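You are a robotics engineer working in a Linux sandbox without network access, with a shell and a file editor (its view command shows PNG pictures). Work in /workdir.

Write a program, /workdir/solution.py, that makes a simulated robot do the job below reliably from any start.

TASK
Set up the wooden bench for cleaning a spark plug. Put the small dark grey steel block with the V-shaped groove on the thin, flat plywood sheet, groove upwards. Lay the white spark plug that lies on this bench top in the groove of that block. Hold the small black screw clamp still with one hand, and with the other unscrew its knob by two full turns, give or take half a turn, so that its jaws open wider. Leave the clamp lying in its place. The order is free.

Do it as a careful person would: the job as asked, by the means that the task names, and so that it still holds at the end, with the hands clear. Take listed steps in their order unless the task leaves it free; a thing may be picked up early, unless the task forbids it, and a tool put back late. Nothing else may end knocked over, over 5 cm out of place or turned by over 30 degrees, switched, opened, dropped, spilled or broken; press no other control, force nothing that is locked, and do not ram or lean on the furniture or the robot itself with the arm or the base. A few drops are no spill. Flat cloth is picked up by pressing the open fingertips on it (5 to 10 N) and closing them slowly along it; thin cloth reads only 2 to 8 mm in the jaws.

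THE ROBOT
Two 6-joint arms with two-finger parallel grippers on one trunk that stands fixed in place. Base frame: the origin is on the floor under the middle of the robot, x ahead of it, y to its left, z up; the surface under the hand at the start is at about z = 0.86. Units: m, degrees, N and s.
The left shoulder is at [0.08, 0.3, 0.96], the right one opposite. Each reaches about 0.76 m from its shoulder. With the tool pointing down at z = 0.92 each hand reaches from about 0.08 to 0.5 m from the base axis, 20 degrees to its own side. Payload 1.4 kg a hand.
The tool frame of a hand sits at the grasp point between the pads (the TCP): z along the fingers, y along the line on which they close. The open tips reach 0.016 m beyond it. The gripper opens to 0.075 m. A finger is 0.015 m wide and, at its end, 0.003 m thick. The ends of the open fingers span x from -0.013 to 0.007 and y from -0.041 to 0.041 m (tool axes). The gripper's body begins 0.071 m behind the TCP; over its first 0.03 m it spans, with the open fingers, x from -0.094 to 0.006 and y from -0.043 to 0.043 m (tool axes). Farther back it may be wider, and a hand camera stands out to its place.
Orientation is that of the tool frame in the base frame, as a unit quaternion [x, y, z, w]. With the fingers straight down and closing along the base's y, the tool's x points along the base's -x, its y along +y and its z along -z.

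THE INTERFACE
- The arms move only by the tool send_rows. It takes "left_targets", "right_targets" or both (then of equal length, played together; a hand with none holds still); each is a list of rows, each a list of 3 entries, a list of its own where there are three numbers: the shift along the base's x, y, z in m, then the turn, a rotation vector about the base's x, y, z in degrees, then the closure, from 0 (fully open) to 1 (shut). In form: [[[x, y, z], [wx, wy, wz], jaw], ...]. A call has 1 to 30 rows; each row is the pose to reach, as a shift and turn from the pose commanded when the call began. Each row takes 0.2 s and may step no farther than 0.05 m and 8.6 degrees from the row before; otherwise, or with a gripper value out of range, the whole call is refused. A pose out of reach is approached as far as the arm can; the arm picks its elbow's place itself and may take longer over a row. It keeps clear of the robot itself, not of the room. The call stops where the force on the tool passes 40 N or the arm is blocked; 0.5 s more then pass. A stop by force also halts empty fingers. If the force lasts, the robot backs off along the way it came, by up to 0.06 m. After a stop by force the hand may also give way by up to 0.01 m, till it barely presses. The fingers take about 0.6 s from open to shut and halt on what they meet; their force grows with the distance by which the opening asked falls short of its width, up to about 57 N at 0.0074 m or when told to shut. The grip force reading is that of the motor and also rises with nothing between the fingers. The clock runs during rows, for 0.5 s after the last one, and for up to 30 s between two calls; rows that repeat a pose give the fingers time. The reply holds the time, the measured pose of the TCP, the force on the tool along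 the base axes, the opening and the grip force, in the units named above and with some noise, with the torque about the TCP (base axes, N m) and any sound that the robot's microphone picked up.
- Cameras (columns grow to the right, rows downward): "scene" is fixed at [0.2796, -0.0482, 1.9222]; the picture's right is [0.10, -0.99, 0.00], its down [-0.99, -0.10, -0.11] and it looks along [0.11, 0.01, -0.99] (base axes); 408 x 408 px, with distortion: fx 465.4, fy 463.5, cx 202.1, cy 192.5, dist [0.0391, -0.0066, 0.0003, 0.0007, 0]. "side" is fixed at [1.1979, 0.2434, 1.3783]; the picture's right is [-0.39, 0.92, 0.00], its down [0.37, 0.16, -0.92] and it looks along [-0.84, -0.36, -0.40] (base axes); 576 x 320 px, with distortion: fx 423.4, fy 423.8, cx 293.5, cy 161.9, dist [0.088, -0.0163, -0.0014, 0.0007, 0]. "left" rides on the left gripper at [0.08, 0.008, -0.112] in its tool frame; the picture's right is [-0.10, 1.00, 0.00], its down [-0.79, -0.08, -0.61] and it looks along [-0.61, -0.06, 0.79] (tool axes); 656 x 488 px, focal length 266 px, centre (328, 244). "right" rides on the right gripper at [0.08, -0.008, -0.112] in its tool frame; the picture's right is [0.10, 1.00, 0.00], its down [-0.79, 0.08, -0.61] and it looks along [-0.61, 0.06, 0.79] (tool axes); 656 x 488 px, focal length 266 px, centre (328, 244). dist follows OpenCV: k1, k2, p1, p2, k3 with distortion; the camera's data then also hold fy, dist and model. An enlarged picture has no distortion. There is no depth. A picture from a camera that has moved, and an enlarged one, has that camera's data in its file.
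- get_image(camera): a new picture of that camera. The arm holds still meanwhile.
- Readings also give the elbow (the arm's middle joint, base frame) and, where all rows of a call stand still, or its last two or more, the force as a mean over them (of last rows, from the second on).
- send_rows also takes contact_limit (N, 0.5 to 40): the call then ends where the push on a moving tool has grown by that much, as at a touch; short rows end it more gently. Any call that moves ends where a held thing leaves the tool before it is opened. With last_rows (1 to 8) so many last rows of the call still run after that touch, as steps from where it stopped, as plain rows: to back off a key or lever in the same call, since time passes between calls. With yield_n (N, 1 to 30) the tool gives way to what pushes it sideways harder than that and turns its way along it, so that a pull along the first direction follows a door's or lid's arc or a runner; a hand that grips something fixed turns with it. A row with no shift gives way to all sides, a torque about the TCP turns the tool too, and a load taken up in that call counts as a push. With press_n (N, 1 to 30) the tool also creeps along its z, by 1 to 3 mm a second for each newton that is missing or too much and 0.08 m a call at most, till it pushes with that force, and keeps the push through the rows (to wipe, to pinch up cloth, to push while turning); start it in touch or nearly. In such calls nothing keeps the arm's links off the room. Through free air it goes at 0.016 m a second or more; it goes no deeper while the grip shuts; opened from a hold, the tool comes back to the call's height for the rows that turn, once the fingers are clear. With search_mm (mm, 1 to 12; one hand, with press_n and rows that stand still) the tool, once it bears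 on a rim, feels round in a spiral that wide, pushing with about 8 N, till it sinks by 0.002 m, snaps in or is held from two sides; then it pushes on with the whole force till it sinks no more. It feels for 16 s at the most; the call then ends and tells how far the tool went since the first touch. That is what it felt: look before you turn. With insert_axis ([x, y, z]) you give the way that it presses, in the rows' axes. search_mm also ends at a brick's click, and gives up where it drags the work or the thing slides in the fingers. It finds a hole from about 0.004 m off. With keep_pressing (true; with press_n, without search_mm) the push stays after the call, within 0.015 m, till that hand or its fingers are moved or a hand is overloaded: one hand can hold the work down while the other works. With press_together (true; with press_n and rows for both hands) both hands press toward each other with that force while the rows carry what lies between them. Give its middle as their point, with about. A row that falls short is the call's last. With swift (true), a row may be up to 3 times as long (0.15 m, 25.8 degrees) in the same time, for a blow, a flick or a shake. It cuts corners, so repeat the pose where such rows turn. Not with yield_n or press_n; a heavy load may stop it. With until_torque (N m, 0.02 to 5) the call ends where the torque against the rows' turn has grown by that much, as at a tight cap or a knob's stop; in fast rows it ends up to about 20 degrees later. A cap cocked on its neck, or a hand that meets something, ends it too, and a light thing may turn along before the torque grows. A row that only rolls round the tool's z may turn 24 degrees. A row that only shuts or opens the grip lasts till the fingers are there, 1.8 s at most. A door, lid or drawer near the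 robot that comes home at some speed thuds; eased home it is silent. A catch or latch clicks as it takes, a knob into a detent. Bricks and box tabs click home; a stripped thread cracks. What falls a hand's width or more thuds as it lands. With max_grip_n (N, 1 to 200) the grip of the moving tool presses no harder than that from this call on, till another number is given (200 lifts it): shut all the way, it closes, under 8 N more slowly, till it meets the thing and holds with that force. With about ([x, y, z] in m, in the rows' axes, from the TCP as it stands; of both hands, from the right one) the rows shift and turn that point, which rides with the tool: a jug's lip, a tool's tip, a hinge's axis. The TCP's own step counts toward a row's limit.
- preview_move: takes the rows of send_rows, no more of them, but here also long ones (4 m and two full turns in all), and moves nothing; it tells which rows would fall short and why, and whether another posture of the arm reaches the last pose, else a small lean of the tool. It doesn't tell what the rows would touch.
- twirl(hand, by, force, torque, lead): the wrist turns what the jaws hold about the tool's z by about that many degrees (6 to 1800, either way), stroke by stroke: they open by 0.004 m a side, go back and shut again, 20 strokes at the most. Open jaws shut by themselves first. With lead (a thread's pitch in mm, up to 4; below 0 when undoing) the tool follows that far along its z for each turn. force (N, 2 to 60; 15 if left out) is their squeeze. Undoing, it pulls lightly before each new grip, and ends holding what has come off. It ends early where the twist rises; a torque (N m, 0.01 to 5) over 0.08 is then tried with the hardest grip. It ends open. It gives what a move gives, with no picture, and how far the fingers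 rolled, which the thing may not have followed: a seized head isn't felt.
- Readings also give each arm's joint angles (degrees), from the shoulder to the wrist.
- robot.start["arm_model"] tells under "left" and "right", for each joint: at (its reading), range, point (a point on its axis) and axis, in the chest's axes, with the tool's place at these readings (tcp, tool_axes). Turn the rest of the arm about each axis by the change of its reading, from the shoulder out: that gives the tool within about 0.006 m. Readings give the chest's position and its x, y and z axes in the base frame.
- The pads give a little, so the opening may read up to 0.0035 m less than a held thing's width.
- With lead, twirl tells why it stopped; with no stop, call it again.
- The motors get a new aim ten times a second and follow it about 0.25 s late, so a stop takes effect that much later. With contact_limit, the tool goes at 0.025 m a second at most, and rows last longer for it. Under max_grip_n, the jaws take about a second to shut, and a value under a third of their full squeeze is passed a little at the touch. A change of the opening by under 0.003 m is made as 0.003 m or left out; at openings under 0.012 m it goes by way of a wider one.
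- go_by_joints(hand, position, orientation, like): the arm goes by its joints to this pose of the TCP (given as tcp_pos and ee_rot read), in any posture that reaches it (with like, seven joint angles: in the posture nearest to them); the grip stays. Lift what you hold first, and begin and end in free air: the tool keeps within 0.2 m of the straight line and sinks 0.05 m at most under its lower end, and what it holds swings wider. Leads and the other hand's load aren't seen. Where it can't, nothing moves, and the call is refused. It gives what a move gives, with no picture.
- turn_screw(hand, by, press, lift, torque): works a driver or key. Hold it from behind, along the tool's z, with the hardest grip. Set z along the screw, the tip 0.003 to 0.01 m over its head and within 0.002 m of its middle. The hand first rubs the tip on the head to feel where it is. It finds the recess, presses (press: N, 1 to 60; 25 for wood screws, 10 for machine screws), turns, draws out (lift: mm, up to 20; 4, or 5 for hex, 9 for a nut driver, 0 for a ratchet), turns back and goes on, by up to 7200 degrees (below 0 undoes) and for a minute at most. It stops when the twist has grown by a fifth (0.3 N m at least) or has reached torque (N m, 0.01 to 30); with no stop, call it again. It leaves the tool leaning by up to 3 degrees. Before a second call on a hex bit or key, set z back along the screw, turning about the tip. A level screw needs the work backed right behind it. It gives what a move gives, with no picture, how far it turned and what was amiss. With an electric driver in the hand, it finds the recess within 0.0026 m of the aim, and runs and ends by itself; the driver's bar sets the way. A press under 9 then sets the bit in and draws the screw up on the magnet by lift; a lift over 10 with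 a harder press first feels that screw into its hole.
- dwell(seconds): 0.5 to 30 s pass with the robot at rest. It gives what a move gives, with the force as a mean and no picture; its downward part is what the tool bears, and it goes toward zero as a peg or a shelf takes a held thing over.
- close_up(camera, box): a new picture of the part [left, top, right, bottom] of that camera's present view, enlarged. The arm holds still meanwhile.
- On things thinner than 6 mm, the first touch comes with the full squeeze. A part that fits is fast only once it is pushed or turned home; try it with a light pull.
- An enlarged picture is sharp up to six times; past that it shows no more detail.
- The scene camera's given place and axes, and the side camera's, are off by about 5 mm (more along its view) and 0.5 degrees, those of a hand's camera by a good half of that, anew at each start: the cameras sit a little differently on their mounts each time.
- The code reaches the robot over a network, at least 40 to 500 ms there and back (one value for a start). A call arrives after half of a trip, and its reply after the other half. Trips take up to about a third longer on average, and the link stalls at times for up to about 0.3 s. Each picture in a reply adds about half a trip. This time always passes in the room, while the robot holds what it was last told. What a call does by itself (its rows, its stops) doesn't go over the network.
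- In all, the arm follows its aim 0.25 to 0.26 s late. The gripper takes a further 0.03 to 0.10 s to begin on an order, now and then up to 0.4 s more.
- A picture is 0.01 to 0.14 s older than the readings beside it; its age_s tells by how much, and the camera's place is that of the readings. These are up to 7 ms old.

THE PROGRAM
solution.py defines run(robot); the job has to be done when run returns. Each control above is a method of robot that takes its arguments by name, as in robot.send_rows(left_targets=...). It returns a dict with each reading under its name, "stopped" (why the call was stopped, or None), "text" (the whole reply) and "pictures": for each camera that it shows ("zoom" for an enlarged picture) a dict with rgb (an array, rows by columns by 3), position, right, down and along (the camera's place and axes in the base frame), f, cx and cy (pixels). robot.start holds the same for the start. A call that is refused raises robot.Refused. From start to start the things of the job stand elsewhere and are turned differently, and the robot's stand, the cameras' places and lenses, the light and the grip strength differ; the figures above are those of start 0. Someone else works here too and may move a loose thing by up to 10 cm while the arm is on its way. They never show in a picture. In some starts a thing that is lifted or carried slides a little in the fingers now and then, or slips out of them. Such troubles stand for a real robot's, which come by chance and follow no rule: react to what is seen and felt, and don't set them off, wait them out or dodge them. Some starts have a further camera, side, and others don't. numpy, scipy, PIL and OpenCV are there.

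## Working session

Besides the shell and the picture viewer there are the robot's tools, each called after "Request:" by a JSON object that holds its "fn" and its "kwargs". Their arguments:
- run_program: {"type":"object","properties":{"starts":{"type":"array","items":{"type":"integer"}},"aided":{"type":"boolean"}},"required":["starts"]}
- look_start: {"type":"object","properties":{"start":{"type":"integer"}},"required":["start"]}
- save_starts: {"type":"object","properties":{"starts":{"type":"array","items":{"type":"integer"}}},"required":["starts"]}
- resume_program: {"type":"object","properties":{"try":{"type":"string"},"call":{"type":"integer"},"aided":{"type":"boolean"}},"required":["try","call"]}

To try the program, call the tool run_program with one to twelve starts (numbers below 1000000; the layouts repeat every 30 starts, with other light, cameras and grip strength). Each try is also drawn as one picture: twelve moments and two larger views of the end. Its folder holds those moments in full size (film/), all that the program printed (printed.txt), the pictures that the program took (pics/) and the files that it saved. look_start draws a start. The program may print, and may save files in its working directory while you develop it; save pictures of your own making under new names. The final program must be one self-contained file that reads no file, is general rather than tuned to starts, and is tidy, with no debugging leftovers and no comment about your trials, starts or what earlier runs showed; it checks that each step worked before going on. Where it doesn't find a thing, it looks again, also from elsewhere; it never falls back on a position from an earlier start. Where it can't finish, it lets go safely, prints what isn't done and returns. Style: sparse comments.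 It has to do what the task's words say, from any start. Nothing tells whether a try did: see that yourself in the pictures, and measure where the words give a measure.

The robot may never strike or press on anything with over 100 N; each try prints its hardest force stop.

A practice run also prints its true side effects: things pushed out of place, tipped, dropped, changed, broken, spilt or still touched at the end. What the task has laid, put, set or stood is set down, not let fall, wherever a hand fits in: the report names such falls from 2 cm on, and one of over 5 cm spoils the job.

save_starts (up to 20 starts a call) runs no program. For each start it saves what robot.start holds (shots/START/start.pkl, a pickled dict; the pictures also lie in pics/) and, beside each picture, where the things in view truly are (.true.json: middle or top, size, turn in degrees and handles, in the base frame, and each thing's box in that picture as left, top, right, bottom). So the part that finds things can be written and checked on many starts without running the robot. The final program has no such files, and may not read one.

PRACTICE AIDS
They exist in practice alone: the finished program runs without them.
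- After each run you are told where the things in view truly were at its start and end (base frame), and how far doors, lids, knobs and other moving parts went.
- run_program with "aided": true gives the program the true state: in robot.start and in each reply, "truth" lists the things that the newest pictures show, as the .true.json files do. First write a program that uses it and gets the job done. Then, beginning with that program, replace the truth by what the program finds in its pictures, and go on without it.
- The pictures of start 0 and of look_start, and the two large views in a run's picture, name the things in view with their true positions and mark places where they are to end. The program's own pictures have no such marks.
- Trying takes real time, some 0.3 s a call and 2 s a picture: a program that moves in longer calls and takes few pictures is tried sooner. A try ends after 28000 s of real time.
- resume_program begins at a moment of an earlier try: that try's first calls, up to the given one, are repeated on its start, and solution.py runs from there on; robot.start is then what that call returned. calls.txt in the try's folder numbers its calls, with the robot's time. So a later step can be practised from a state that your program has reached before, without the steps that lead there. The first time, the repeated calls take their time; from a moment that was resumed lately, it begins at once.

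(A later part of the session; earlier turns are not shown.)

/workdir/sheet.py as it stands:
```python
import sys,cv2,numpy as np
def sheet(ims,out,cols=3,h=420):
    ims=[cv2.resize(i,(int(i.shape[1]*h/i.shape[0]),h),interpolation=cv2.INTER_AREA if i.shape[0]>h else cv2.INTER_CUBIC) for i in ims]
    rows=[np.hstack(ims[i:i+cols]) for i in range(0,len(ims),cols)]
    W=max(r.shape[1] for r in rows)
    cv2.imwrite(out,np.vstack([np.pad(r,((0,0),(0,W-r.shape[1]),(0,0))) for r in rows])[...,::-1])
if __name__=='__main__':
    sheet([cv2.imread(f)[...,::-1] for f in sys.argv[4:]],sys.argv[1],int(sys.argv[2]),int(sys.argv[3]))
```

```bash
cd /workdir && cat src/h_eyes.py src/i_bench.py src/j_clamp.py dev.py
```

```text
# ---------------------------------------------------------------- looking

# For each thing: its origin's height over the bench, the search's grain (mm), its step of yaw, the yaw
# after which the thing looks the same, and how far (m) one perspective of it serves.
SEARCH = dict(stand=(0, 3, 4, 180, 0.05), sheet=(0, 3.5, 1.5, 180, 0.2), block=(0, 1.5, 7.5, 180, 0.05),
              plug=(9 * MM, 1.5, 7.5, 360, 0.1), clamp=(STAND_SIZE[2] + 9 * MM, 2, 4, 360, 0.13))
LEAST = dict(stand=0.35, sheet=0.35, block=0.33, plug=0.33, clamp=0.4, screw=0.3, left=0.25, right=0.25)
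SMALL = ('block', 'plug')
FOUND = spread((20, 20, 0.4), (0.3, 0.3, 4))


class Eyes:
    """Takes pictures, finds the things in them and tells the belief."""

    def __init__(self, robot, belief, arms):
        self.robot, self.belief, self.arms = robot, belief, arms
        self.whole = {camera: View(picture, camera) for camera, picture in robot.start['pictures'].items()}
        self.fixed = [camera for camera in ('scene', 'side') if camera in self.whole]
        self.offsets = {hand: (self.whole[hand].pose @ inverse(MOUNTS[hand]))[:3, 3] - arms[hand].reading[:3, 3]
                        for hand in HANDS}

    def snap(self, camera, points=None):
        """A picture of a camera, enlarged round the given points of the room."""
        whole, box = self.whole[camera], None
        if points is not None:
            at = np.clip(whole.pixels(apply(inverse(self.belief.camera(whole)), points)), 0, whole.size)
            share = np.clip((np.ptp(at, axis=0) / whole.size).max(), 0.3 if camera in HANDS else 1 / 6, 1)
            size = share * whole.size
            corner = np.clip((at.min(0) + at.max(0) - size) / 2, 0, whole.size - size)
            box = np.r_[corner, corner + size].round().astype(int).tolist() if share < 0.9 else None
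        if box is None:
            view = View(self.robot.get_image(camera=camera)['pictures'][camera], camera)
        else:
            view = View(self.robot.close_up(camera=camera, box=box)['pictures']['zoom'], camera)
        if camera in HANDS:
            arm = self.arms[camera]
            arm.locate(shift(*-self.offsets[camera]) @ view.pose @ inverse(MOUNTS[camera]), arm.q)
            self.belief.note_look(camera)
        self.mask(view)
        return view

    def mask(self, view):
        """Cover what the arms hide."""
        back = inverse(self.belief.camera(view))
        for hand, arm in self.arms.items():
            for part in finger_parts(arm.width, grown=0.7 if hand == view.camera else 3) + HAND_BODY:
                view.cover(apply(back @ arm.tool, part * MM))
            if hand != view.camera:
                centres, radii = arm_balls(self.belief, hand, arm.q, arm.width)
                for centre, radius in zip(apply(back, centres[0]), radii):
                    if radius > 0.011 and centre[2] > 2 * radius:
                        view.cover(centre + radius * bevelled_box((-1, -1, -1), (1, 1, 1), 1, 2))

    def group(self, view, names):
        back = inverse(self.belief.camera(view))
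        return Group(view, [SHAPES.get(name, FINGER_TIPS) for name in names],
                     [(shape, back @ self.belief.place(other)) for other, shape in SHAPES.items()
                      if other not in names and other in self.belief and other != 'sheet' and names[0] in SHAPES])

    def best_fit(self, view, names):
        """Seek things (or a hand's tips) that keep together. Returns the score and what belief.learn takes."""
        group = self.group(view, names)
        expected = priors, _, covariance = self.belief.expect(view, names)
        middle = apply(priors[0], group.shapes[0].corners.mean(0))
        if middle[2] < 0.04:
            return 0.0, None
        pixel = view.f * MM / middle[2]
        lever = np.zeros((2, len(covariance)))
        lever[:, :6] = np.c_[np.eye(2), -middle[:2] / middle[2]] @ np.c_[np.eye(3), -skew(middle - priors[0][:3, 3])]
        sideways = lever @ covariance @ lever.T
        gain = covariance @ lever.T @ np.linalg.inv(sideways)
        radius, starts = 3.5 * np.sqrt(np.linalg.eigvalsh(sideways)[-1]) / MM, [priors]
        draws = np.random.default_rng(0).multivariate_normal(np.zeros(len(covariance)), covariance, 50) * 1.3
        guesses = [priors] + [all_nudged(priors, draw) for draw in draws - draws @ (gain @ lever).T]
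        corners = np.array([view.pixels(apply(guess[0], group.shapes[0].corners)) for guess in guesses])
        blur = np.linalg.norm(corners[1:] - corners[0], axis=2).mean() / pixel
        if radius > 3 or blur > 1:
            hits = search(view, map(group.outline, guesses[:1 + int(8 * blur)]), radius * pixel, 4,
                          max(1, np.clip(blur / 2, 0.7, 2) * pixel))
            starts += [all_nudged(guesses[number], gain @ pixels * MM / pixel) for _, number, pixels in hits]
        best = 0.0, None
        for poses in starts:
            poses, known = group.fit(poses, priors, covariance, (5, 3) * int(blur > 2.5) + (2, 1.3, 0.9, 0.6, 0.6))
            scores, shares = group.agreement(poses)
            step = differences(poses, priors)
            score = (scores @ shares / (shares.sum() + 1e-9) * min(1, shares.mean() / 0.5) ** 0.5
                     - 0.004 * max(0, step @ np.linalg.solve(covariance, step) - 3 * len(names)))
            if score > best[0]:
                best = score, (expected, poses, known)
        return best

    def match(self, view, *names):
        """Take in where the view shows the things, if it does."""
        score, found = self.best_fit(view, names)
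        if score > LEAST[names[0]]:
            self.belief.learn(*found)
        return score > LEAST[names[0]]

    def calibrate(self, hand):
        """Find from the open fingertips how the camera sits on the hand."""
        tips = apply(self.arms[hand].tool, FINGER_TIPS.corners)
        view = self.snap(hand, np.vstack([tips + 0.01, tips - 0.01]))
        view.covered[:] = 0
        self.match(view, hand)

    def round_things(self, names, margin=0.015):
        boxes = [box_round(self.belief.place(name), SHAPES[name].corners) for name in names]
        return np.vstack([apply(T, (half + margin) * list(itertools.product((-1, 1), repeat=3))) for T, half in boxes])

    def look(self, camera, *names):
        """A close look at things that keep together; tells whether they were seen."""
        margin = 0.008 + 3 * self.belief.doubt(self.whole[camera], names[0])
        return self.match(self.snap(camera, self.round_things(names, margin)), *names)

    def candidates(self, view, name, middle, radius):
        """Likely poses, with scores, of a thing that lies within a square of the bench."""
        height, grain, step, period, serves = SEARCH[name]
        shape, middle, tiles = SHAPES[name], np.r_[middle[:2], BENCH_Z + height], int(np.ceil(radius / serves))
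        flat = view.levelled(self.belief.camera(view), middle, radius + np.abs(shape.corners).max(), grain * MM)
        back = inverse(flat.pose)
        for other in ('stand', 'clamp') if name != 'stand' else ():
            if other in self.belief:
                flat.cover(apply(back @ self.belief.place(other), SHAPES[other].corners * 1.03))
        spots = ((np.arange(tiles) + 0.5) * 2 / tiles - 1) * radius
        guesses = [back @ shift(*middle + (x, y, 0)) @ spin('z', yaw)
                   for x in spots for y in spots for yaw in np.arange(0, period, step)]
        found, group = [], Group(flat, [shape])
        for score, number, pixels in search(flat, (group.outline([T]) for T in guesses), radius / tiles / grain / MM, 100):
            T = shift(*pixels * grain * MM) @ guesses[number]
            found.append((score * (0.2 + on_wood(flat, group.outline([T])) if name in SMALL else 1), flat.pose @ T))
        return found

    def find(self, name, camera, squares):
        """Search squares (middle, radius) of the bench for a thing and look closely at the likeliest places."""
        self.belief.forget(name)
        found, tried, best = [], [], (LEAST[name], None, None)
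        for middle, radius in squares:
            corners = np.r_[middle[:2], BENCH_Z + SEARCH[name][0]] + (radius + 0.03) * np.array(
                [(x, y, 0) for x in (-1, 1) for y in (-1, 1)])
            found += self.candidates(self.snap(camera, corners), name, middle, radius)
        found.sort(key=lambda f: -f[0])
        for score, T in found:
            if len(tried) == 4 or score < (0.5 if best[1] is None else 0.8) * found[0][0]:
                break
            if any(distance(T, other)[0] < 0.015 and abs(T[:3, 0] @ other[:3, 0]) > 0.9 for other in tried):
                continue
            tried.append(T)
            self.belief.put(name, self.supported(name, T), FOUND)
            view = self.snap(camera, self.round_things([name]))
            score, fitted = self.best_fit(view, [name])
            if score > best[0] and name in SMALL:
                score *= 0.2 + on_wood(view, self.group(view, [name]).outline(fitted[1]))
            if score > best[0]:
                best = score, self.belief.place(name), fitted
        self.belief.forget(name)
        if best[1] is not None:
            self.belief.put(name, best[1], FOUND)
            self.belief.learn(*best[2])
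        return name in self.belief

    def supported(self, name, T):
        """A pose on the bench, raised where the sheet lies under it."""
        on_sheet = name in SMALL and 'sheet' in self.belief and self.belief.inside_sheet(T) > 0
        return shift(z=SHEET_SIZE[2] * on_sheet) @ T


# ---------------------------------------------------------------- getting about the bench

PARK = np.radians([-55, 10, 75, 80, 90, 0])


class Bench:
    """The robot at the bench: what it believes, and the moves and looks that all steps share."""

    def __init__(self, robot):
        self.belief = Belief({hand: Chain(robot.start, hand) for hand in HANDS})
        self.arms = {hand: Arm(robot, self.belief, hand) for hand in HANDS}
        for arm, other in itertools.permutations(self.arms.values()):
            arm.other = other
            arm.read(robot.start)
        self.eyes = Eyes(robot, self.belief, self.arms)

    def room(self, arm, without=()):
        return Room(self.belief, arm.hand, without, (arm.other.q, arm.other.width))

    def go(self, arm, q):
        arm.follow(self.room(arm).route(arm.q, q, max(arm.width, arm.asked))[1:])

    def park(self, arm):
        if np.abs(arm.q - PARK).max() > 0.1:
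            self.go(arm, PARK)

    def begin(self):
        for hand, arm in self.arms.items():
            self.eyes.calibrate(hand)
            arm.follow([arm.solve(shift(z=0.06) @ arm.tool)[0], np.r_[arm.q[0], PARK[1:]], PARK])
        for name in ('clamp', 'stand', 'sheet', 'block', 'plug'):
            self.seek(name)

    def seek(self, name):
        """Find a thing anew; tells whether it was found."""
        squares = {'clamp': [((0.58, 0.05), 0.22)], 'sheet': [((0.5, y), 0.2) for y in (-0.25, 0.15)]}.get(
            name, [((0.5, y), 0.16) for y in (-0.25, 0.05, 0.35)])
        if name == 'stand' and 'clamp' in self.belief:
            squares = [(self.belief.place('clamp')[:2, 3], 0.05)]
        return any(self.eyes.find(name, camera, squares) for camera in self.eyes.fixed)

    def viewpoint(self, arm, point, gap=0.12, turned=0):
        """Go where the hand's camera has a point in clear view from above."""
        away = point - arm.chain.points[0]
        yaw = np.degrees(np.arctan2(away[1], away[0])) + turned
        poses = [shift(*point) @ spin('z', yaw + swing) @ spin('y', 180 - lean) @ shift(-0.02, 0, -gap)
                 for swing in (0, 15, -15) for lean in (30, 40, 20, 50, 10, 60, 0)]
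        q, reached = self.belief.solve(arm.hand, poses)
        reached &= self.room(arm).clearance(q, max(arm.width, arm.asked)) > 0.035
        if not reached.any():
            raise Failed(f'the {arm.hand} hand finds no place to look from')
        self.go(arm, q[reached.argmax()])

    def approach(self, arm, aim, stops, *names):
        """Bring a hand to the pose that aim() gives, looking at the thing from each stop (back, up) on the way."""
        for count, (back, up) in enumerate(stops):
            stop = shift(z=up) @ aim() @ shift(z=-back)
            if count:
                arm.slide(stop)
            else:
                q, reached = self.belief.solve(arm.hand, stop, margin=np.radians(2))
                if not reached[0]:
                    raise Failed(f'the {names[0]} is out of reach')
                self.go(arm, q[0])
            if not self.eyes.look(arm.hand, *names):
                raise Failed(f'the {names[0]} is not where it was')
        arm.slide(aim())
        arm.settle(aim())


# ---------------------------------------------------------------- the clamp

CLAMP = 'clamp', 'screw', 'stand'
TURNS = 2
STROKE = 45
BAR_JAWS, KNOB_JAWS = 0.038, 0.025
HOLD_STOPS = ((0.06, 0.05), (0.035, 0))
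KNOB_STOPS = ((0.04, 0.04), (0.025, 0))


def hold_pose(clamp, along, angle, side):
    """A level hand with a finger above and one below the back bar, where that juts out over the stand."""
    z, y = np.array([np.cos(np.radians(angle)), np.sin(np.radians(angle)), 0]), UP * side
    return clamp @ pose(np.array([along, -0.027, 0]) - 0.016 * z, np.c_[np.cross(y, z), y, z])


def knob_pose(belief, slope, roll):
    """A hand that slopes down to the knob's end and is rolled about the screw, its tips short of the stand."""
    screw = belief.place('screw')
    front = apply(inverse(screw) @ belief.place('stand'), STAND.corners)[:, 0].min()
    return (screw @ shift(KNOB_END + np.clip(0.6 * (front - KNOB_END) + 1 * MM, 3 * MM, 8 * MM), SCREW_Y)
            @ spin('x', roll) @ spin('y', 90 + slope) @ shift(z=-16 * MM))


class Clamp:
    """Holds the clamp with one hand and strokes its knob round with the other."""

    def __init__(self, bench):
        self.bench, self.belief, self.eyes = bench, bench.belief, bench.eyes
        self.begun = None

    def plan(self):
        belief, clamp, plans = self.belief, self.belief.place('clamp'), []
        for (holder, turner), slope in itertools.product(itertools.permutations(HANDS), (25, 30, 35, 40)):
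            poses = [knob_pose(belief, slope, roll) for roll in (-STROKE / 2, 0, STROKE / 2)]
            poses += [shift(z=up) @ poses[1] @ shift(z=-back) for back, up in KNOB_STOPS]
            turning, reached = belief.solve(turner, poses)
            if not reached.all():
                continue
            gap = Room(belief, turner, CLAMP).clearance(turning, KNOB_JAWS).min()
            for grip in itertools.product((-0.02, 0, 0.02), (50, 60, 70, 80), (1, -1)):
                poses = [shift(z=up) @ hold_pose(clamp, *grip) @ shift(z=-back) for back, up in ((0, 0),) + HOLD_STOPS]
                holding, reached = belief.solve(holder, poses)
                if reached.all():
                    gaps = (gap, Room(belief, holder, ('clamp', 'screw')).clearance(holding, BAR_JAWS, 1).min() + 0.01,
                            Room(belief, turner, SHAPES, (holding[0], 0.018)).clearance(turning, KNOB_JAWS, 1).min())
                    merit = min(min(gaps), 0.02) - 1e-4 * (abs(slope - 30) + abs(grip[1] - 70) / 4) - grip[0] / 50
                    plans.append((merit, holder, grip, turner, slope))
        if not plans or max(plans)[0] < 0:
            raise Failed('the clamp cannot be reached with both hands')
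        return max(plans)[1:]

    def measure(self, cameras, guess, doubt):
        """How far the screw stands out of the frame (m)."""
        self.belief.put('screw', shift(-guess), spread((doubt / MM, 0.05, 0.05), 0.02), 'clamp')
        seen = False
        for camera in cameras:
            self.belief.loosen('clamp', spread(0.3, 0.2))
            seen |= self.eyes.look(camera, 'clamp', 'screw')
        if not seen:
            raise Failed('the screw of the clamp is not seen')
        return -self.belief.local('screw')[0, 3]

    def stroke(self, arm, slope, degrees):
        """Turn the knob open by so many degrees (shut, if below 0)."""
        def arc(begin, end):
            return [knob_pose(self.belief, slope, roll) for roll in np.linspace(begin, end, 6)]

        arm.follow(arm.solve(arc(self.roll, degrees / 2)[1:]), 0.7)
        arm.settle(arc(0, degrees / 2)[-1], 1 * MM)
        arm.jaws(0, 12)
        held = 0.011 < arm.width < 0.021
        if held:
            arm.follow(arm.solve(arc(degrees / 2, -degrees / 2)[1:]), 0.7, free=False)
            self.belief.anchors['screw'] = shift(-degrees / 360 * PITCH) @ self.belief.anchors['screw']
        self.roll = -degrees / 2 if held else degrees / 2
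        arm.jaws(KNOB_JAWS)
        return held

    def unscrew(self):
        bench, belief, eyes = self.bench, self.belief, self.eyes
        self.begun = self.measure(eyes.fixed, 0, 3 * MM)
        holder, grip, turner, slope = self.plan()
        P('plan', holder, grip, turner, slope, 'begun', self.begun)
        holder, turner = bench.arms[holder], bench.arms[turner]
        holder.asked, turner.asked = BAR_JAWS, KNOB_JAWS
        for arm in (turner, holder):
            bench.viewpoint(arm, belief.place('clamp')[:3, 3])
            eyes.look(arm.hand, *CLAMP)
            if arm is turner:
                bench.park(arm)
        bench.approach(holder, lambda: hold_pose(belief.place('clamp'), *grip), HOLD_STOPS, *CLAMP)
        eyes.look(holder.hand, *CLAMP)
        holder.jaws(0, 25)
        belief.loosen('clamp', spread(1, 1))
        eyes.look(holder.hand, *CLAMP)
        bench.approach(turner, lambda: knob_pose(belief, slope, 0), KNOB_STOPS, *CLAMP)
        self.roll = 0
        for k in range(16):
            if k in (0, 8):
                for c in HANDS: eyes.look(c, *CLAMP)
            self.stroke(turner, slope, STROKE)
            if k in (0, 4): eyes.look('side', *CLAMP)
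            P('stroke', k, fmt(holder.tool))
        turner.slide(turner.tool @ shift(z=-0.03))
        P('travel', self.measure(eyes.fixed + list(HANDS), -belief.local('screw')[0, 3], 2 * MM) - self.begun)
        holder.jaws(BAR_JAWS)
        holder.slide(holder.tool @ shift(z=-0.04))
        bench.park(turner)
        bench.park(holder)
        belief.loosen('clamp', spread(2, 2))
        P('travel', self.measure(eyes.fixed, -belief.local('screw')[0, 3], 2 * MM) - self.begun)


import glob,pickle,json,sys,time
for f in sorted(glob.glob('/workdir/src/[a-y]_*.py')): exec(compile(open(f).read(),f,'exec'))
from sheet import sheet
np.set_printoptions(suppress=True,linewidth=200,precision=4)
def draw(view,items,up=1):
    im=cv2.resize(view.rgb,None,fx=up,fy=up,interpolation=cv2.INTER_CUBIC).copy()
    for shape,T in items:
        p,at,n,t,o,fr=view.edges(shape,T);k=fr&view.shows(at);at=at[k];o=o[k]
        for (u,v),oo in zip((at+.5)*up-.5,o):
            if abs(u)<5000 and abs(v)<5000: cv2.circle(im,(int(u*8),int(v*8)),7,(0,255,0) if oo else (0,160,255),-1,cv2.LINE_AA,3)
    return im
def truth_poses(things):
    T={t['name']:t for t in things};o={}
    def P(n,z,dy=0): 
        c=T[n]['centre'];return shift(c[0],c[1],z)@spin('z',T[n]['yaw']+dy)
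    if 'vee block' in T:o['block']=P('vee block',T['vee block']['centre'][2]-.013,90)
    if 'plywood backing board' in T:o['sheet']=P('plywood backing board',.86)
    if 'spark plug' in T:o['plug']=P('spark plug',T['spark plug']['centre'][2])@shift(-.0075)
    if 'small screw clamp' in T:o['clamp']=P('small screw clamp',.944,180)
    if 'salt block' in T:o['stand']=P('salt block',.86,90)
    return o
def load_start(s):
    st=pickle.load(open(f'shots/{s}/start.pkl','rb'));th=[]
    for f in glob.glob(f'shots/{s}/pics/*.true.json'): th+=json.load(open(f))['things']
    return st,truth_poses(th)
def true_belief(s):
    st,P=load_start(s);B=Belief({h:Chain(st,h) for h in HANDS})
    for n,T in P.items(): B.put(n,T,LYING)
    B.put('screw',np.eye(4),LYING,'clamp')
    return st,P,B
def load_pic(f):
    p=json.load(open(f.replace('.png','.json')));p['rgb']=np.ascontiguousarray(cv2.imread(f)[...,::-1]);return p
def replies(d):
    out=[]
    for k,l in enumerate(open(d+'/replies.txt')):
        n,kw,r=json.loads(l)
        for c,p in r['pictures'].items(): p['file']=f'{d}/pics/{k:03d}_{c}.png'
        out.append((n,kw,r))
    return out
def with_rgb(r):
    for p in r['pictures'].values():
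        if p['rgb'] is None: p['rgb']=np.ascontiguousarray(cv2.imread(p['file'])[...,::-1])
    return r
class Mosaic:
    """fake robot serving close-ups from recorded mosaics"""
    replay=1;Refused=RuntimeError
    def __init__(s,n):
        s.start,s.truth=load_start(n);s.big={};s.whole={};cam=None
        for f in sorted(glob.glob(f'runs/009_start{n}/pics/*.png')):
            k,c=f.split('/')[-1][:-4].split('_')
            if int(k)<5: continue
            p=load_pic(f)
            if c!='zoom':
                cam=c;s.whole[cam]=dict(pictures={cam:p});v=View(p);k=6 if cam=='scene' else 4
                s.big[cam]=(v,k,cv2.resize(v.rgb,None,fx=k,fy=k,interpolation=cv2.INTER_CUBIC))
            else:
                v,k,big=s.big[cam];a=v.f*k/p['f']
                M=np.array([[a,0,v.centre[0]*k-a*p['cx']+.5*a-.5],[0,a,v.centre[1]*k-a*p['cy']+.5*a-.5]])
                w=cv2.warpAffine(p['rgb'],M,big.shape[1::-1],borderMode=cv2.BORDER_REPLICATE);m=cv2.warpAffine(np.ones(p['rgb'].shape[:2],np.uint8),M,big.shape[1::-1],flags=cv2.INTER_NEAREST)>0
                big[m]=w[m]
    def get_image(s,camera): return s.whole[camera]
    def close_up(s,camera,box):
        v,k,big=s.big[camera];l,t,r,b=box
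        im=cv2.resize(big[t*k:b*k,l*k:r*k],tuple(v.size),interpolation=cv2.INTER_AREA);z=v.size[0]/(r-l)
        im=np.clip(im+np.random.default_rng(0).normal(0,1.5,im.shape),0,255).astype(np.uint8)
        p=dict(s.whole[camera]['pictures'][camera]);p.pop('dist',None);p.update(rgb=im,f=v.f*z,cx=(v.centre[0]-l)*z,cy=(v.centre[1]-t)*z)
        return dict(pictures=dict(zoom=p))
def rig(robot,last=None):
    belief=Belief({h:Chain(robot.start,h) for h in HANDS});arms={h:Arm(robot,belief,h) for h in HANDS}
    arms['left'].other,arms['right'].other=arms['right'],arms['left']
    for a in arms.values(): a.read(robot.start)
    eyes=Eyes(robot,belief,arms)
    if last:
        for h in HANDS: belief.q[h]=np.radians([-55,9.3,74.8,80.5,90,0])
    return belief,arms,eyes
MOS=[0,1,2,3,5,6,12,13,15,26]
```

```bash
cd /workdir && ls runs | tail -8; ls runs/012_start2; cut -c1-230 runs/012_start2/log.txt | sed -n 25,75p
```

```text
009_start2
009_start26
009_start3
009_start5
009_start6
010_start9
011_start9
012_start2
calls.txt
film
film.png
fit001.jpg
fit002.jpg
fit003.jpg
fit004.jpg
fit005.jpg
fit006.jpg
fit007.jpg
fit008.jpg
fit009.jpg
fit010.jpg
fit011.jpg
fit012.jpg
fit013.jpg
fit014.jpg
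fit015.jpg
fit016.jpg
fit017.jpg
fit018.jpg
fit019.jpg
fit020.jpg
fit021.jpg
fit022.jpg
fit023.jpg
fit024.jpg
fit025.jpg
fit026.jpg
fit027.jpg
fit028.jpg
fit029.jpg
log.txt
pics
printed.txt
replies.txt
solution.py
[21 t11] plan right (-0.02, 70, -1) left 30 begun -0.00021362634097854953
[23 t33] fit#10 left:clamp+screw+stand score 0.56 [0.53 0.53 0.66] [0.92 0.94 0.57] step [1.8 8.7 9.5] [-1.5  0.6 -0.2] at (651.0,40.5,952.2 h0.0 t1.5) 0.8s
[26 t47] fit#11 right:clamp+screw+stand score 0.63 [0.69 0.55 0.7 ] [0.94 1.   0.45] step [-1.1 -1.8  7.1] [ 0.1 -2.3  3.8] at (648.1,46.9,941.9 h-3.0 t3.6) 0.6s
[28 t54] fit#12 right:clamp+screw+stand score 0.51 [0.46 0.57 0.53] [1.   0.38 0.69] step [ 2.7 -3.5 -1.3] [-0.6 -0.7  0.6] at (646.5,43.7,941.9 h0.0 t0.9) 0.7s
[30 t58] fit#13 right:clamp+screw+stand score 0.55 [0.61 0.35 0.54] [1.   0.28 0.62] step [-1.   1.3  1.5] [ 0.3  0.3 -0.2] at (641.9,44.5,945.2 h-0.7 t0.4) 0.4s
[31 t62] settle right 0 calls, before [ 0.01 -0.42  0.13] left [ 0.01 -0.42  0.13] [ 0.08  0.36 -0.08] sag [ 0.05  0.2  -0.26 -0.14 -0.02  0.19]
[32 t62] fit#14 right:clamp+screw+stand score 0.64 [0.67 0.5  0.65] [1.   0.17 0.55] step [-0.4 -0.6  0.8] [-0.1 -0.1  0.1] at (643.4,44.7,944.6 h-0.3 t0.3) 0.1s
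[33 t64] jaws right 0 (25,) -> 17.7 grip 25.2 F [-3.4, -1.8, 1.4] tool (617.9,1.9,945.0 h-20.3 t89.4)
[34 t64] fit#15 right:clamp+screw+stand score 0.60 [0.64 0.51 0.62] [0.69 0.17 0.57] step [-0.4 -0.3  0.6] [-0.6  1.  -0.9] at (643.3,44.4,944.5 h0.1 t1.2) 0.5s
[36 t71] fit#16 left:clamp+screw+stand score 0.57 [0.45 0.54 0.76] [0.6  0.89 0.54] step [ 0.9 -0.2 -1.7] [ 0.1 -1.   0.3] at (641.8,45.3,944.0 h-0.8 t0.9) 0.4s
[38 t75] fit#17 left:clamp+screw+stand score 0.45 [0.43 0.63 0.4 ] [0.51 0.89 0.56] step [ 3.6 -0.3 -2.6] [ 0.2 -0.   0.4] at (640.9,48.4,944.2 h-0.5 t1.0) 0.3s
[43 t84] settle left 4 calls, before [ 1.72 -1.22  3.8 ] left [-1.35  1.11 -1.42] [0.07 0.49 0.02] sag [-0.1  -0.38 -0.06 -0.11  0.05 -0.11]
[44 t84] fit#18 left:clamp+screw+stand score 0.53 [0.58 0.59 0.41] [0.39 0.81 0.55] step [-1.4  0.9 -0.1] [-0.2 -0.5 -0. ] at (642.3,44.5,945.4 h-0.9 t1.3) 0.1s
[45 t84] fit#19 right:clamp+screw+stand score 0.57 [0.62 0.   0.66] [0.63 0.   0.57] step [-0.1 -0.2 -0. ] [-0.1  0.   0. ] at (643.1,45.7,944.7 h-0.6 t1.1) 0.1s
[50 t93] settle left 4 calls, before [ 0.24  0.04 -3.32] left [-0.06  0.78  1.78] [0.13 0.04 0.16] sag [-0.11 -0.38  0.    0.31  0.05  0.12]
[51 t96] jaws left 0 (12,) -> 0.0 grip 22.8 F [1.3, -0.4, -1.3] tool (547.6,69.6,947.9 h144.8 t116.5)
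[52 t97] jaws left 25 () -> 24.9 grip 0.0 F [3.5, -2.7, 0.3] tool (548.0,69.8,948.2 h144.9 t116.5)
[53 t97] fit#20 side:clamp+screw+stand score 0.51 [0.72 0.47 0.49] [0.71 0.54 0.77] step [-1.  -0.4 -1.6] [-0.3  0.3  0.3] at (644.5,46.5,945.6 h-1.0 t1.5) 0.1s
[53 t97] stroke 0 (618.5,3.3,944.7 h-20.8 t89.2)
[58 t105] settle left 4 calls, before [ 1.5  -1.73  2.31] left [ 0.12 -1.76 -0.29] [-0.3   0.01 -0.3 ] sag [-0.07 -0.06 -0.08  0.24 -0.17  0.01]
[59 t108] jaws left 0 (12,) -> 0.0 grip 28.3 F [-2.2, 2.3, 1.5] tool (548.9,73.1,949.3 h143.9 t116.5)
[60 t109] jaws left 25 () -> 24.9 grip 0.0 F [-0.9, 0.1, 1.1] tool (549.2,73.2,949.2 h144.0 t116.6)
[60 t109] stroke 1 (618.7,3.3,944.7 h-20.8 t89.2)
[62 t112] settle left 1 calls, before [0.3  1.03 0.1 ] left [ 0.03 -0.97 -0.18] [ 0.01 -0.09 -0.14] sag [-0.11 -0.08  0.04 -0.01 -0.3  -0.29]
[63 t115] jaws left 0 (12,) -> 0.0 grip 26.1 F [-0.2, -0.5, 0.6] tool (550.1,71.0,949.0 h144.2 t116.7)
[64 t116] jaws left 25 () -> 24.9 grip 0.0 F [0.5, -1.0, 1.1] tool (550.1,71.1,949.0 h144.2 t116.7)
[64 t116] stroke 2 (619.0,3.2,944.7 h-20.9 t89.1)
[69 t124] settle left 4 calls, before [0.59 0.94 0.92] left [-0.62  0.34 -1.15] [-0.11  0.28  0.13] sag [-0.02 -0.09 -0.05  0.25  0.01  0.15]
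[70 t126] jaws left 0 (12,) -> 0.0 grip 26.5 F [-2.6, 2.3, -1.5] tool (550.6,68.9,951.8 h143.6 t116.0)
[71 t127] jaws left 25 () -> 24.9 grip 0.0 F [-2.6, 1.2, -0.8] tool (550.5,68.6,951.8 h143.7 t116.0)
[71 t127] stroke 3 (619.6,3.1,944.6 h-21.1 t89.2)
[72 t129] settle left 0 calls, before [-0.2   0.23 -0.27] left [-0.2   0.23 -0.27] [0.04 0.04 0.04] sag [-0.02 -0.09 -0.01  0.28  0.05  0.17]
[73 t131] jaws left 0 (12,) -> 0.0 grip 29.2 F [-1.9, 1.5, 0.4] tool (548.6,71.8,948.4 h145.0 t116.7)
[74 t133] jaws left 25 () -> 24.9 grip 0.1 F [1.0, -0.7, 1.2] tool (549.1,71.9,948.7 h144.9 t116.5)
[75 t133] fit#21 side:clamp+screw+stand score 0.46 [0.53 0.33 0.5 ] [0.69 0.53 0.77] step [-0.  -0.1  0. ] [ 0.1 -0.   0.1] at (643.6,45.1,944.8 h-1.0 t1.3) 0.1s
[75 t133] stroke 4 (619.4,3.1,944.6 h-21.1 t89.2)
[79 t139] settle left 3 calls, before [0.88 0.14 0.7 ] left [ 0.06 -0.55  0.44] [-0.19 -0.06  0.16] sag [-0.06 -0.15  0.23 -0.06  0.06 -0.06]
[80 t142] jaws left 0 (12,) -> 0.0 grip 30.0 F [1.5, -1.4, -0.7] tool (549.2,72.0,948.3 h143.5 t116.3)
[81 t143] jaws left 25 () -> 24.9 grip 0.1 F [2.1, -2.0, 0.0] tool (549.1,72.0,948.4 h143.5 t116.3)
[81 t143] stroke 5 (619.5,3.2,944.6 h-21.1 t89.2)
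[86 t150] settle left 4 calls, before [ 1.56 -1.03  2.  ] left [ 0.39 -0.87  0.61] [-0.02 -0.16 -0.16] sag [-0.03 -0.05 -0.21  0.34  0.03 -0.09]
[87 t153] jaws left 0 (12,) -> 0.0 grip 29.5 F [-2.1, 0.5, 1.3] tool (547.5,72.2,947.8 h144.8 t116.9)
[88 t155] jaws left 25 () -> 24.9 grip 0.0 F [0.7, -1.4, 0.5] tool (548.0,73.2,947.9 h144.9 t116.9)
[88 t155] stroke 6 (619.5,3.2,944.6 h-21.1 t89.2)
[93 t162] settle left 4 calls, before [ 1.78 -0.86  1.29] left [-1.34  2.82 -2.34] [0.55 0.65 0.19] sag [-0.14  0.1  -0.21  0.35 -0.03 -0.2 ]
[94 t164] jaws left 0 (12,) -> 0.0 grip 28.5 F [-3.8, 3.9, -0.5] tool (552.1,66.9,953.4 h143.4 t115.5)
[95 t167] jaws left 25 () -> 24.9 grip 0.1 F [-0.1, -0.2, 0.3] tool (552.2,67.3,953.7 h143.6 t115.5)
[95 t167] stroke 7 (619.8,3.1,944.6 h-21.2 t89.2)
[96 t167] fit#22 left:clamp+screw+stand score 0.48 [0.31 0.66 0.33] [0.37 0.84 0.56] step [ 0.4 -0.3  0.5] [-0.1  0.  -0.1] at (644.0,45.6,944.7 h-1.0 t1.3) 0.5s
[97 t167] fit#23 right:clamp+screw+stand score 0.50 [0.51 0.   0.63] [0.6  0.   0.56] step [0.2 0.  0.1] [ 0.  -0.1  0.1] at (643.5,45.4,944.6 h-1.0 t1.2) 0.1s
[101 t174] settle left 3 calls, before [-0.2  -0.02  1.52] left [ 0.34  0.72 -0.03] [ 0.01 -0.14  0.08] sag [-0.18 -0.08 -0.2  -0.3   0.17 -0.11]
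```

```bash
cd /workdir && cd runs/012_start2 && python ../../sheet.py ../../v/a.png 3 400 fit016.jpg fit017.jpg fit018.jpg fit020.jpg fit021.jpg fit022.jpg
```

```text
(no output)
```

View /workdir/v/a.png

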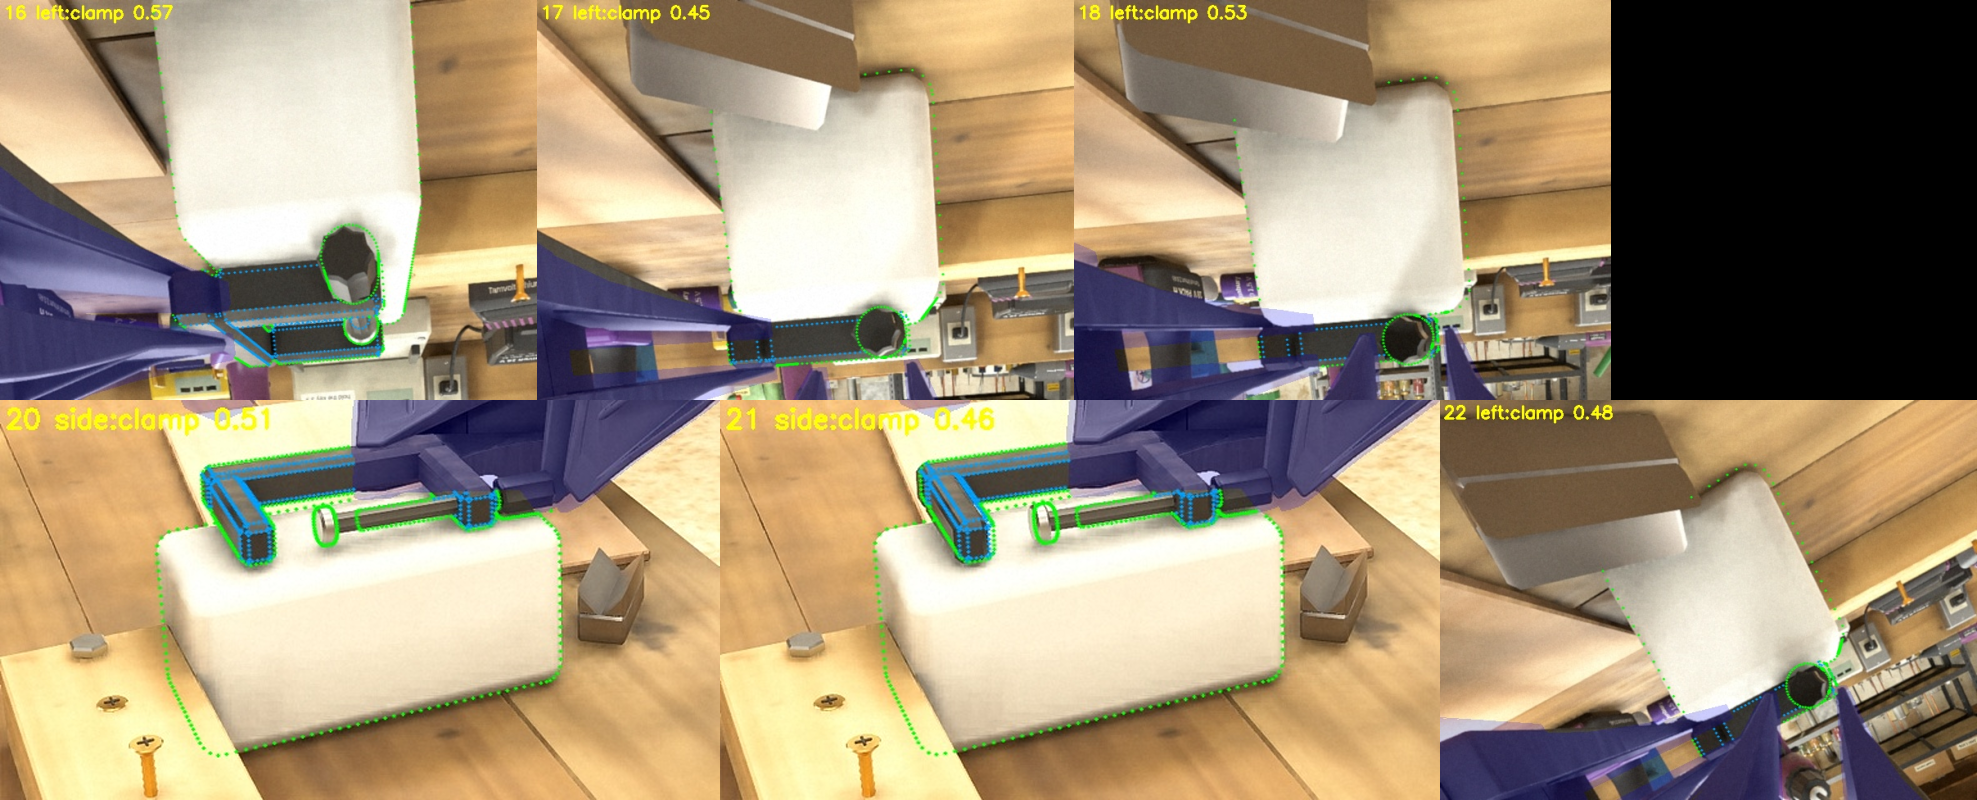

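```bash
cd /workdir && ls runs/012_start2/pics | tr '\n' ' ' | cut -c1-900; python - <<'E'
import cv2,numpy as np
a=cv2.imread('runs/012_start2/pics/053_zoom.png');b=cv2.imread('runs/012_start2/fit020.jpg')
print(a.shape)
g=lambda im:cv2.resize((255*(im[20:130,340:500]/255)**.6).astype(np.uint8),None,fx=5,fy=5,interpolation=cv2.INTER_CUBIC)
cv2.imwrite('v/a.png',np.hstack([g(a),g(b)]))
E
```

```text
000_left.json 000_left.png 000_right.json 000_right.png 000_scene.json 000_scene.png 000_side.json 000_side.png 001_zoom.json 001_zoom.png 004_zoom.json 004_zoom.png 007_zoom.json 007_zoom.png 008_zoom.json 008_zoom.png 009_zoom.json 009_zoom.png 010_zoom.json 010_zoom.png 011_zoom.json 011_zoom.png 012_zoom.json 012_zoom.png 013_zoom.json 013_zoom.png 015_zoom.json 015_zoom.png 016_zoom.json 016_zoom.png 017_zoom.json 017_zoom.png 018_zoom.json 018_zoom.png 019_zoom.json 019_zoom.png 020_zoom.json 020_zoom.png 022_zoom.json 022_zoom.png 023_zoom.json 023_zoom.png 024_zoom.json 024_zoom.png 025_zoom.json 025_zoom.png 028_left.json 028_left.png 033_zoom.json 033_zoom.png 036_zoom.json 036_zoom.png 038_zoom.json 038_zoom.png 041_zoom.json 041_zoom.png 043_zoom.json 043_zoom.png 046_zoom.json 046_zoom.png 048_zoom.json 048_zoom.png 056_zoom.json 056_zoom.png 057_zoom.json 057_zoom.png 067_z[ WARN:0@0.006] global loadsave.cpp:275 findDecoder imread_('runs/012_start2/pics/053_zoom.png'): can't open/read file: check file path/integrity
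Traceback (most recent call last):
  File "<stdin>", line 3, in <module>
AttributeError: 'NoneType' object has no attribute 'shape'
```

View /workdir/v/a.png

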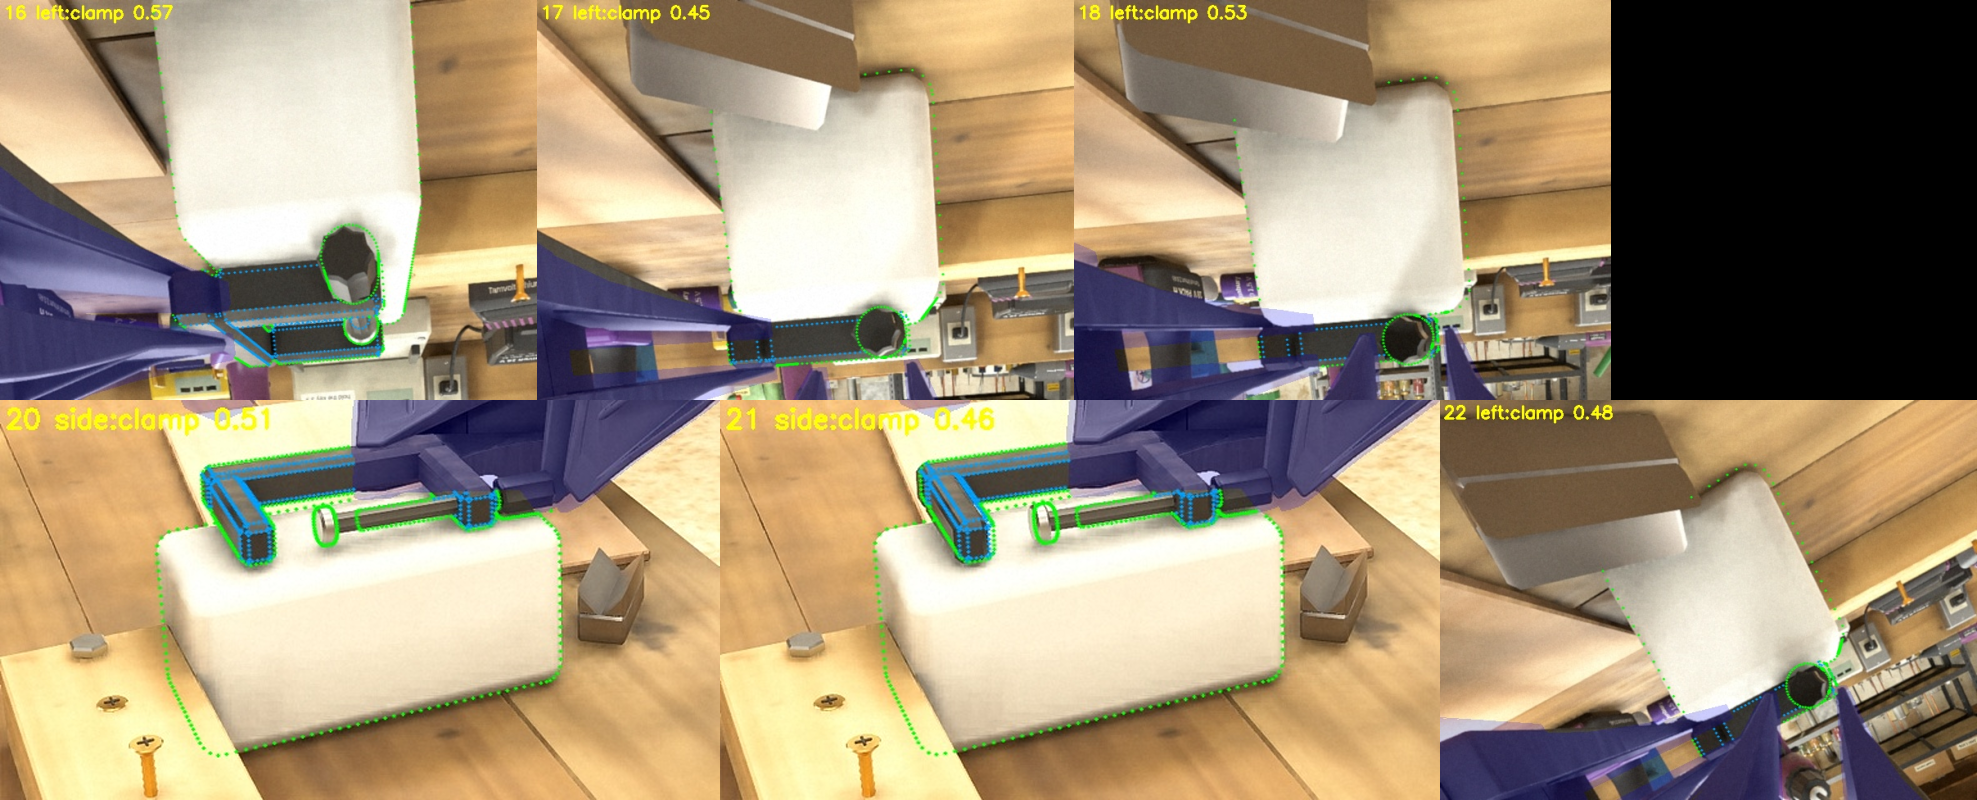

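```bash
cd /workdir && ls runs/012_start2/pics | grep png | tail -14 | tr '\n' ' '; sed -n 60,72p runs/012_start2/calls.txt | cut -c1-120; python - <<'E'
import cv2,numpy as np
a=cv2.imread('runs/012_start2/pics/067_zoom.png');b=cv2.imread('runs/012_start2/fit020.jpg')
print(a.shape)
g=lambda im:cv2.resize((255*(im[20:130,340:500]/255)**.6).astype(np.uint8),None,fx=5,fy=5,interpolation=cv2.INTER_CUBIC)
cv2.imwrite('v/a.png',np.hstack([g(a),g(b)]))
E
```

```text
046_zoom.png 048_zoom.png 056_zoom.png 057_zoom.png 067_zoom.png 094_zoom.png 119_zoom.png 120_zoom.png 166_zoom.png 167_zoom.png 168_zoom.png 169_zoom.png 177_zoom.png 178_zoom.png 60 109.2 s send_rows
61 110.6 s send_rows
62 112.0 s send_rows
63 114.7 s send_rows
64 116.3 s send_rows
65 117.7 s send_rows
66 119.2 s send_rows
67 120.6 s send_rows
68 122.1 s send_rows
69 123.5 s send_rows
70 126.0 s send_rows
71 127.4 s send_rows
72 128.8 s send_rows
(320, 576, 3)
```

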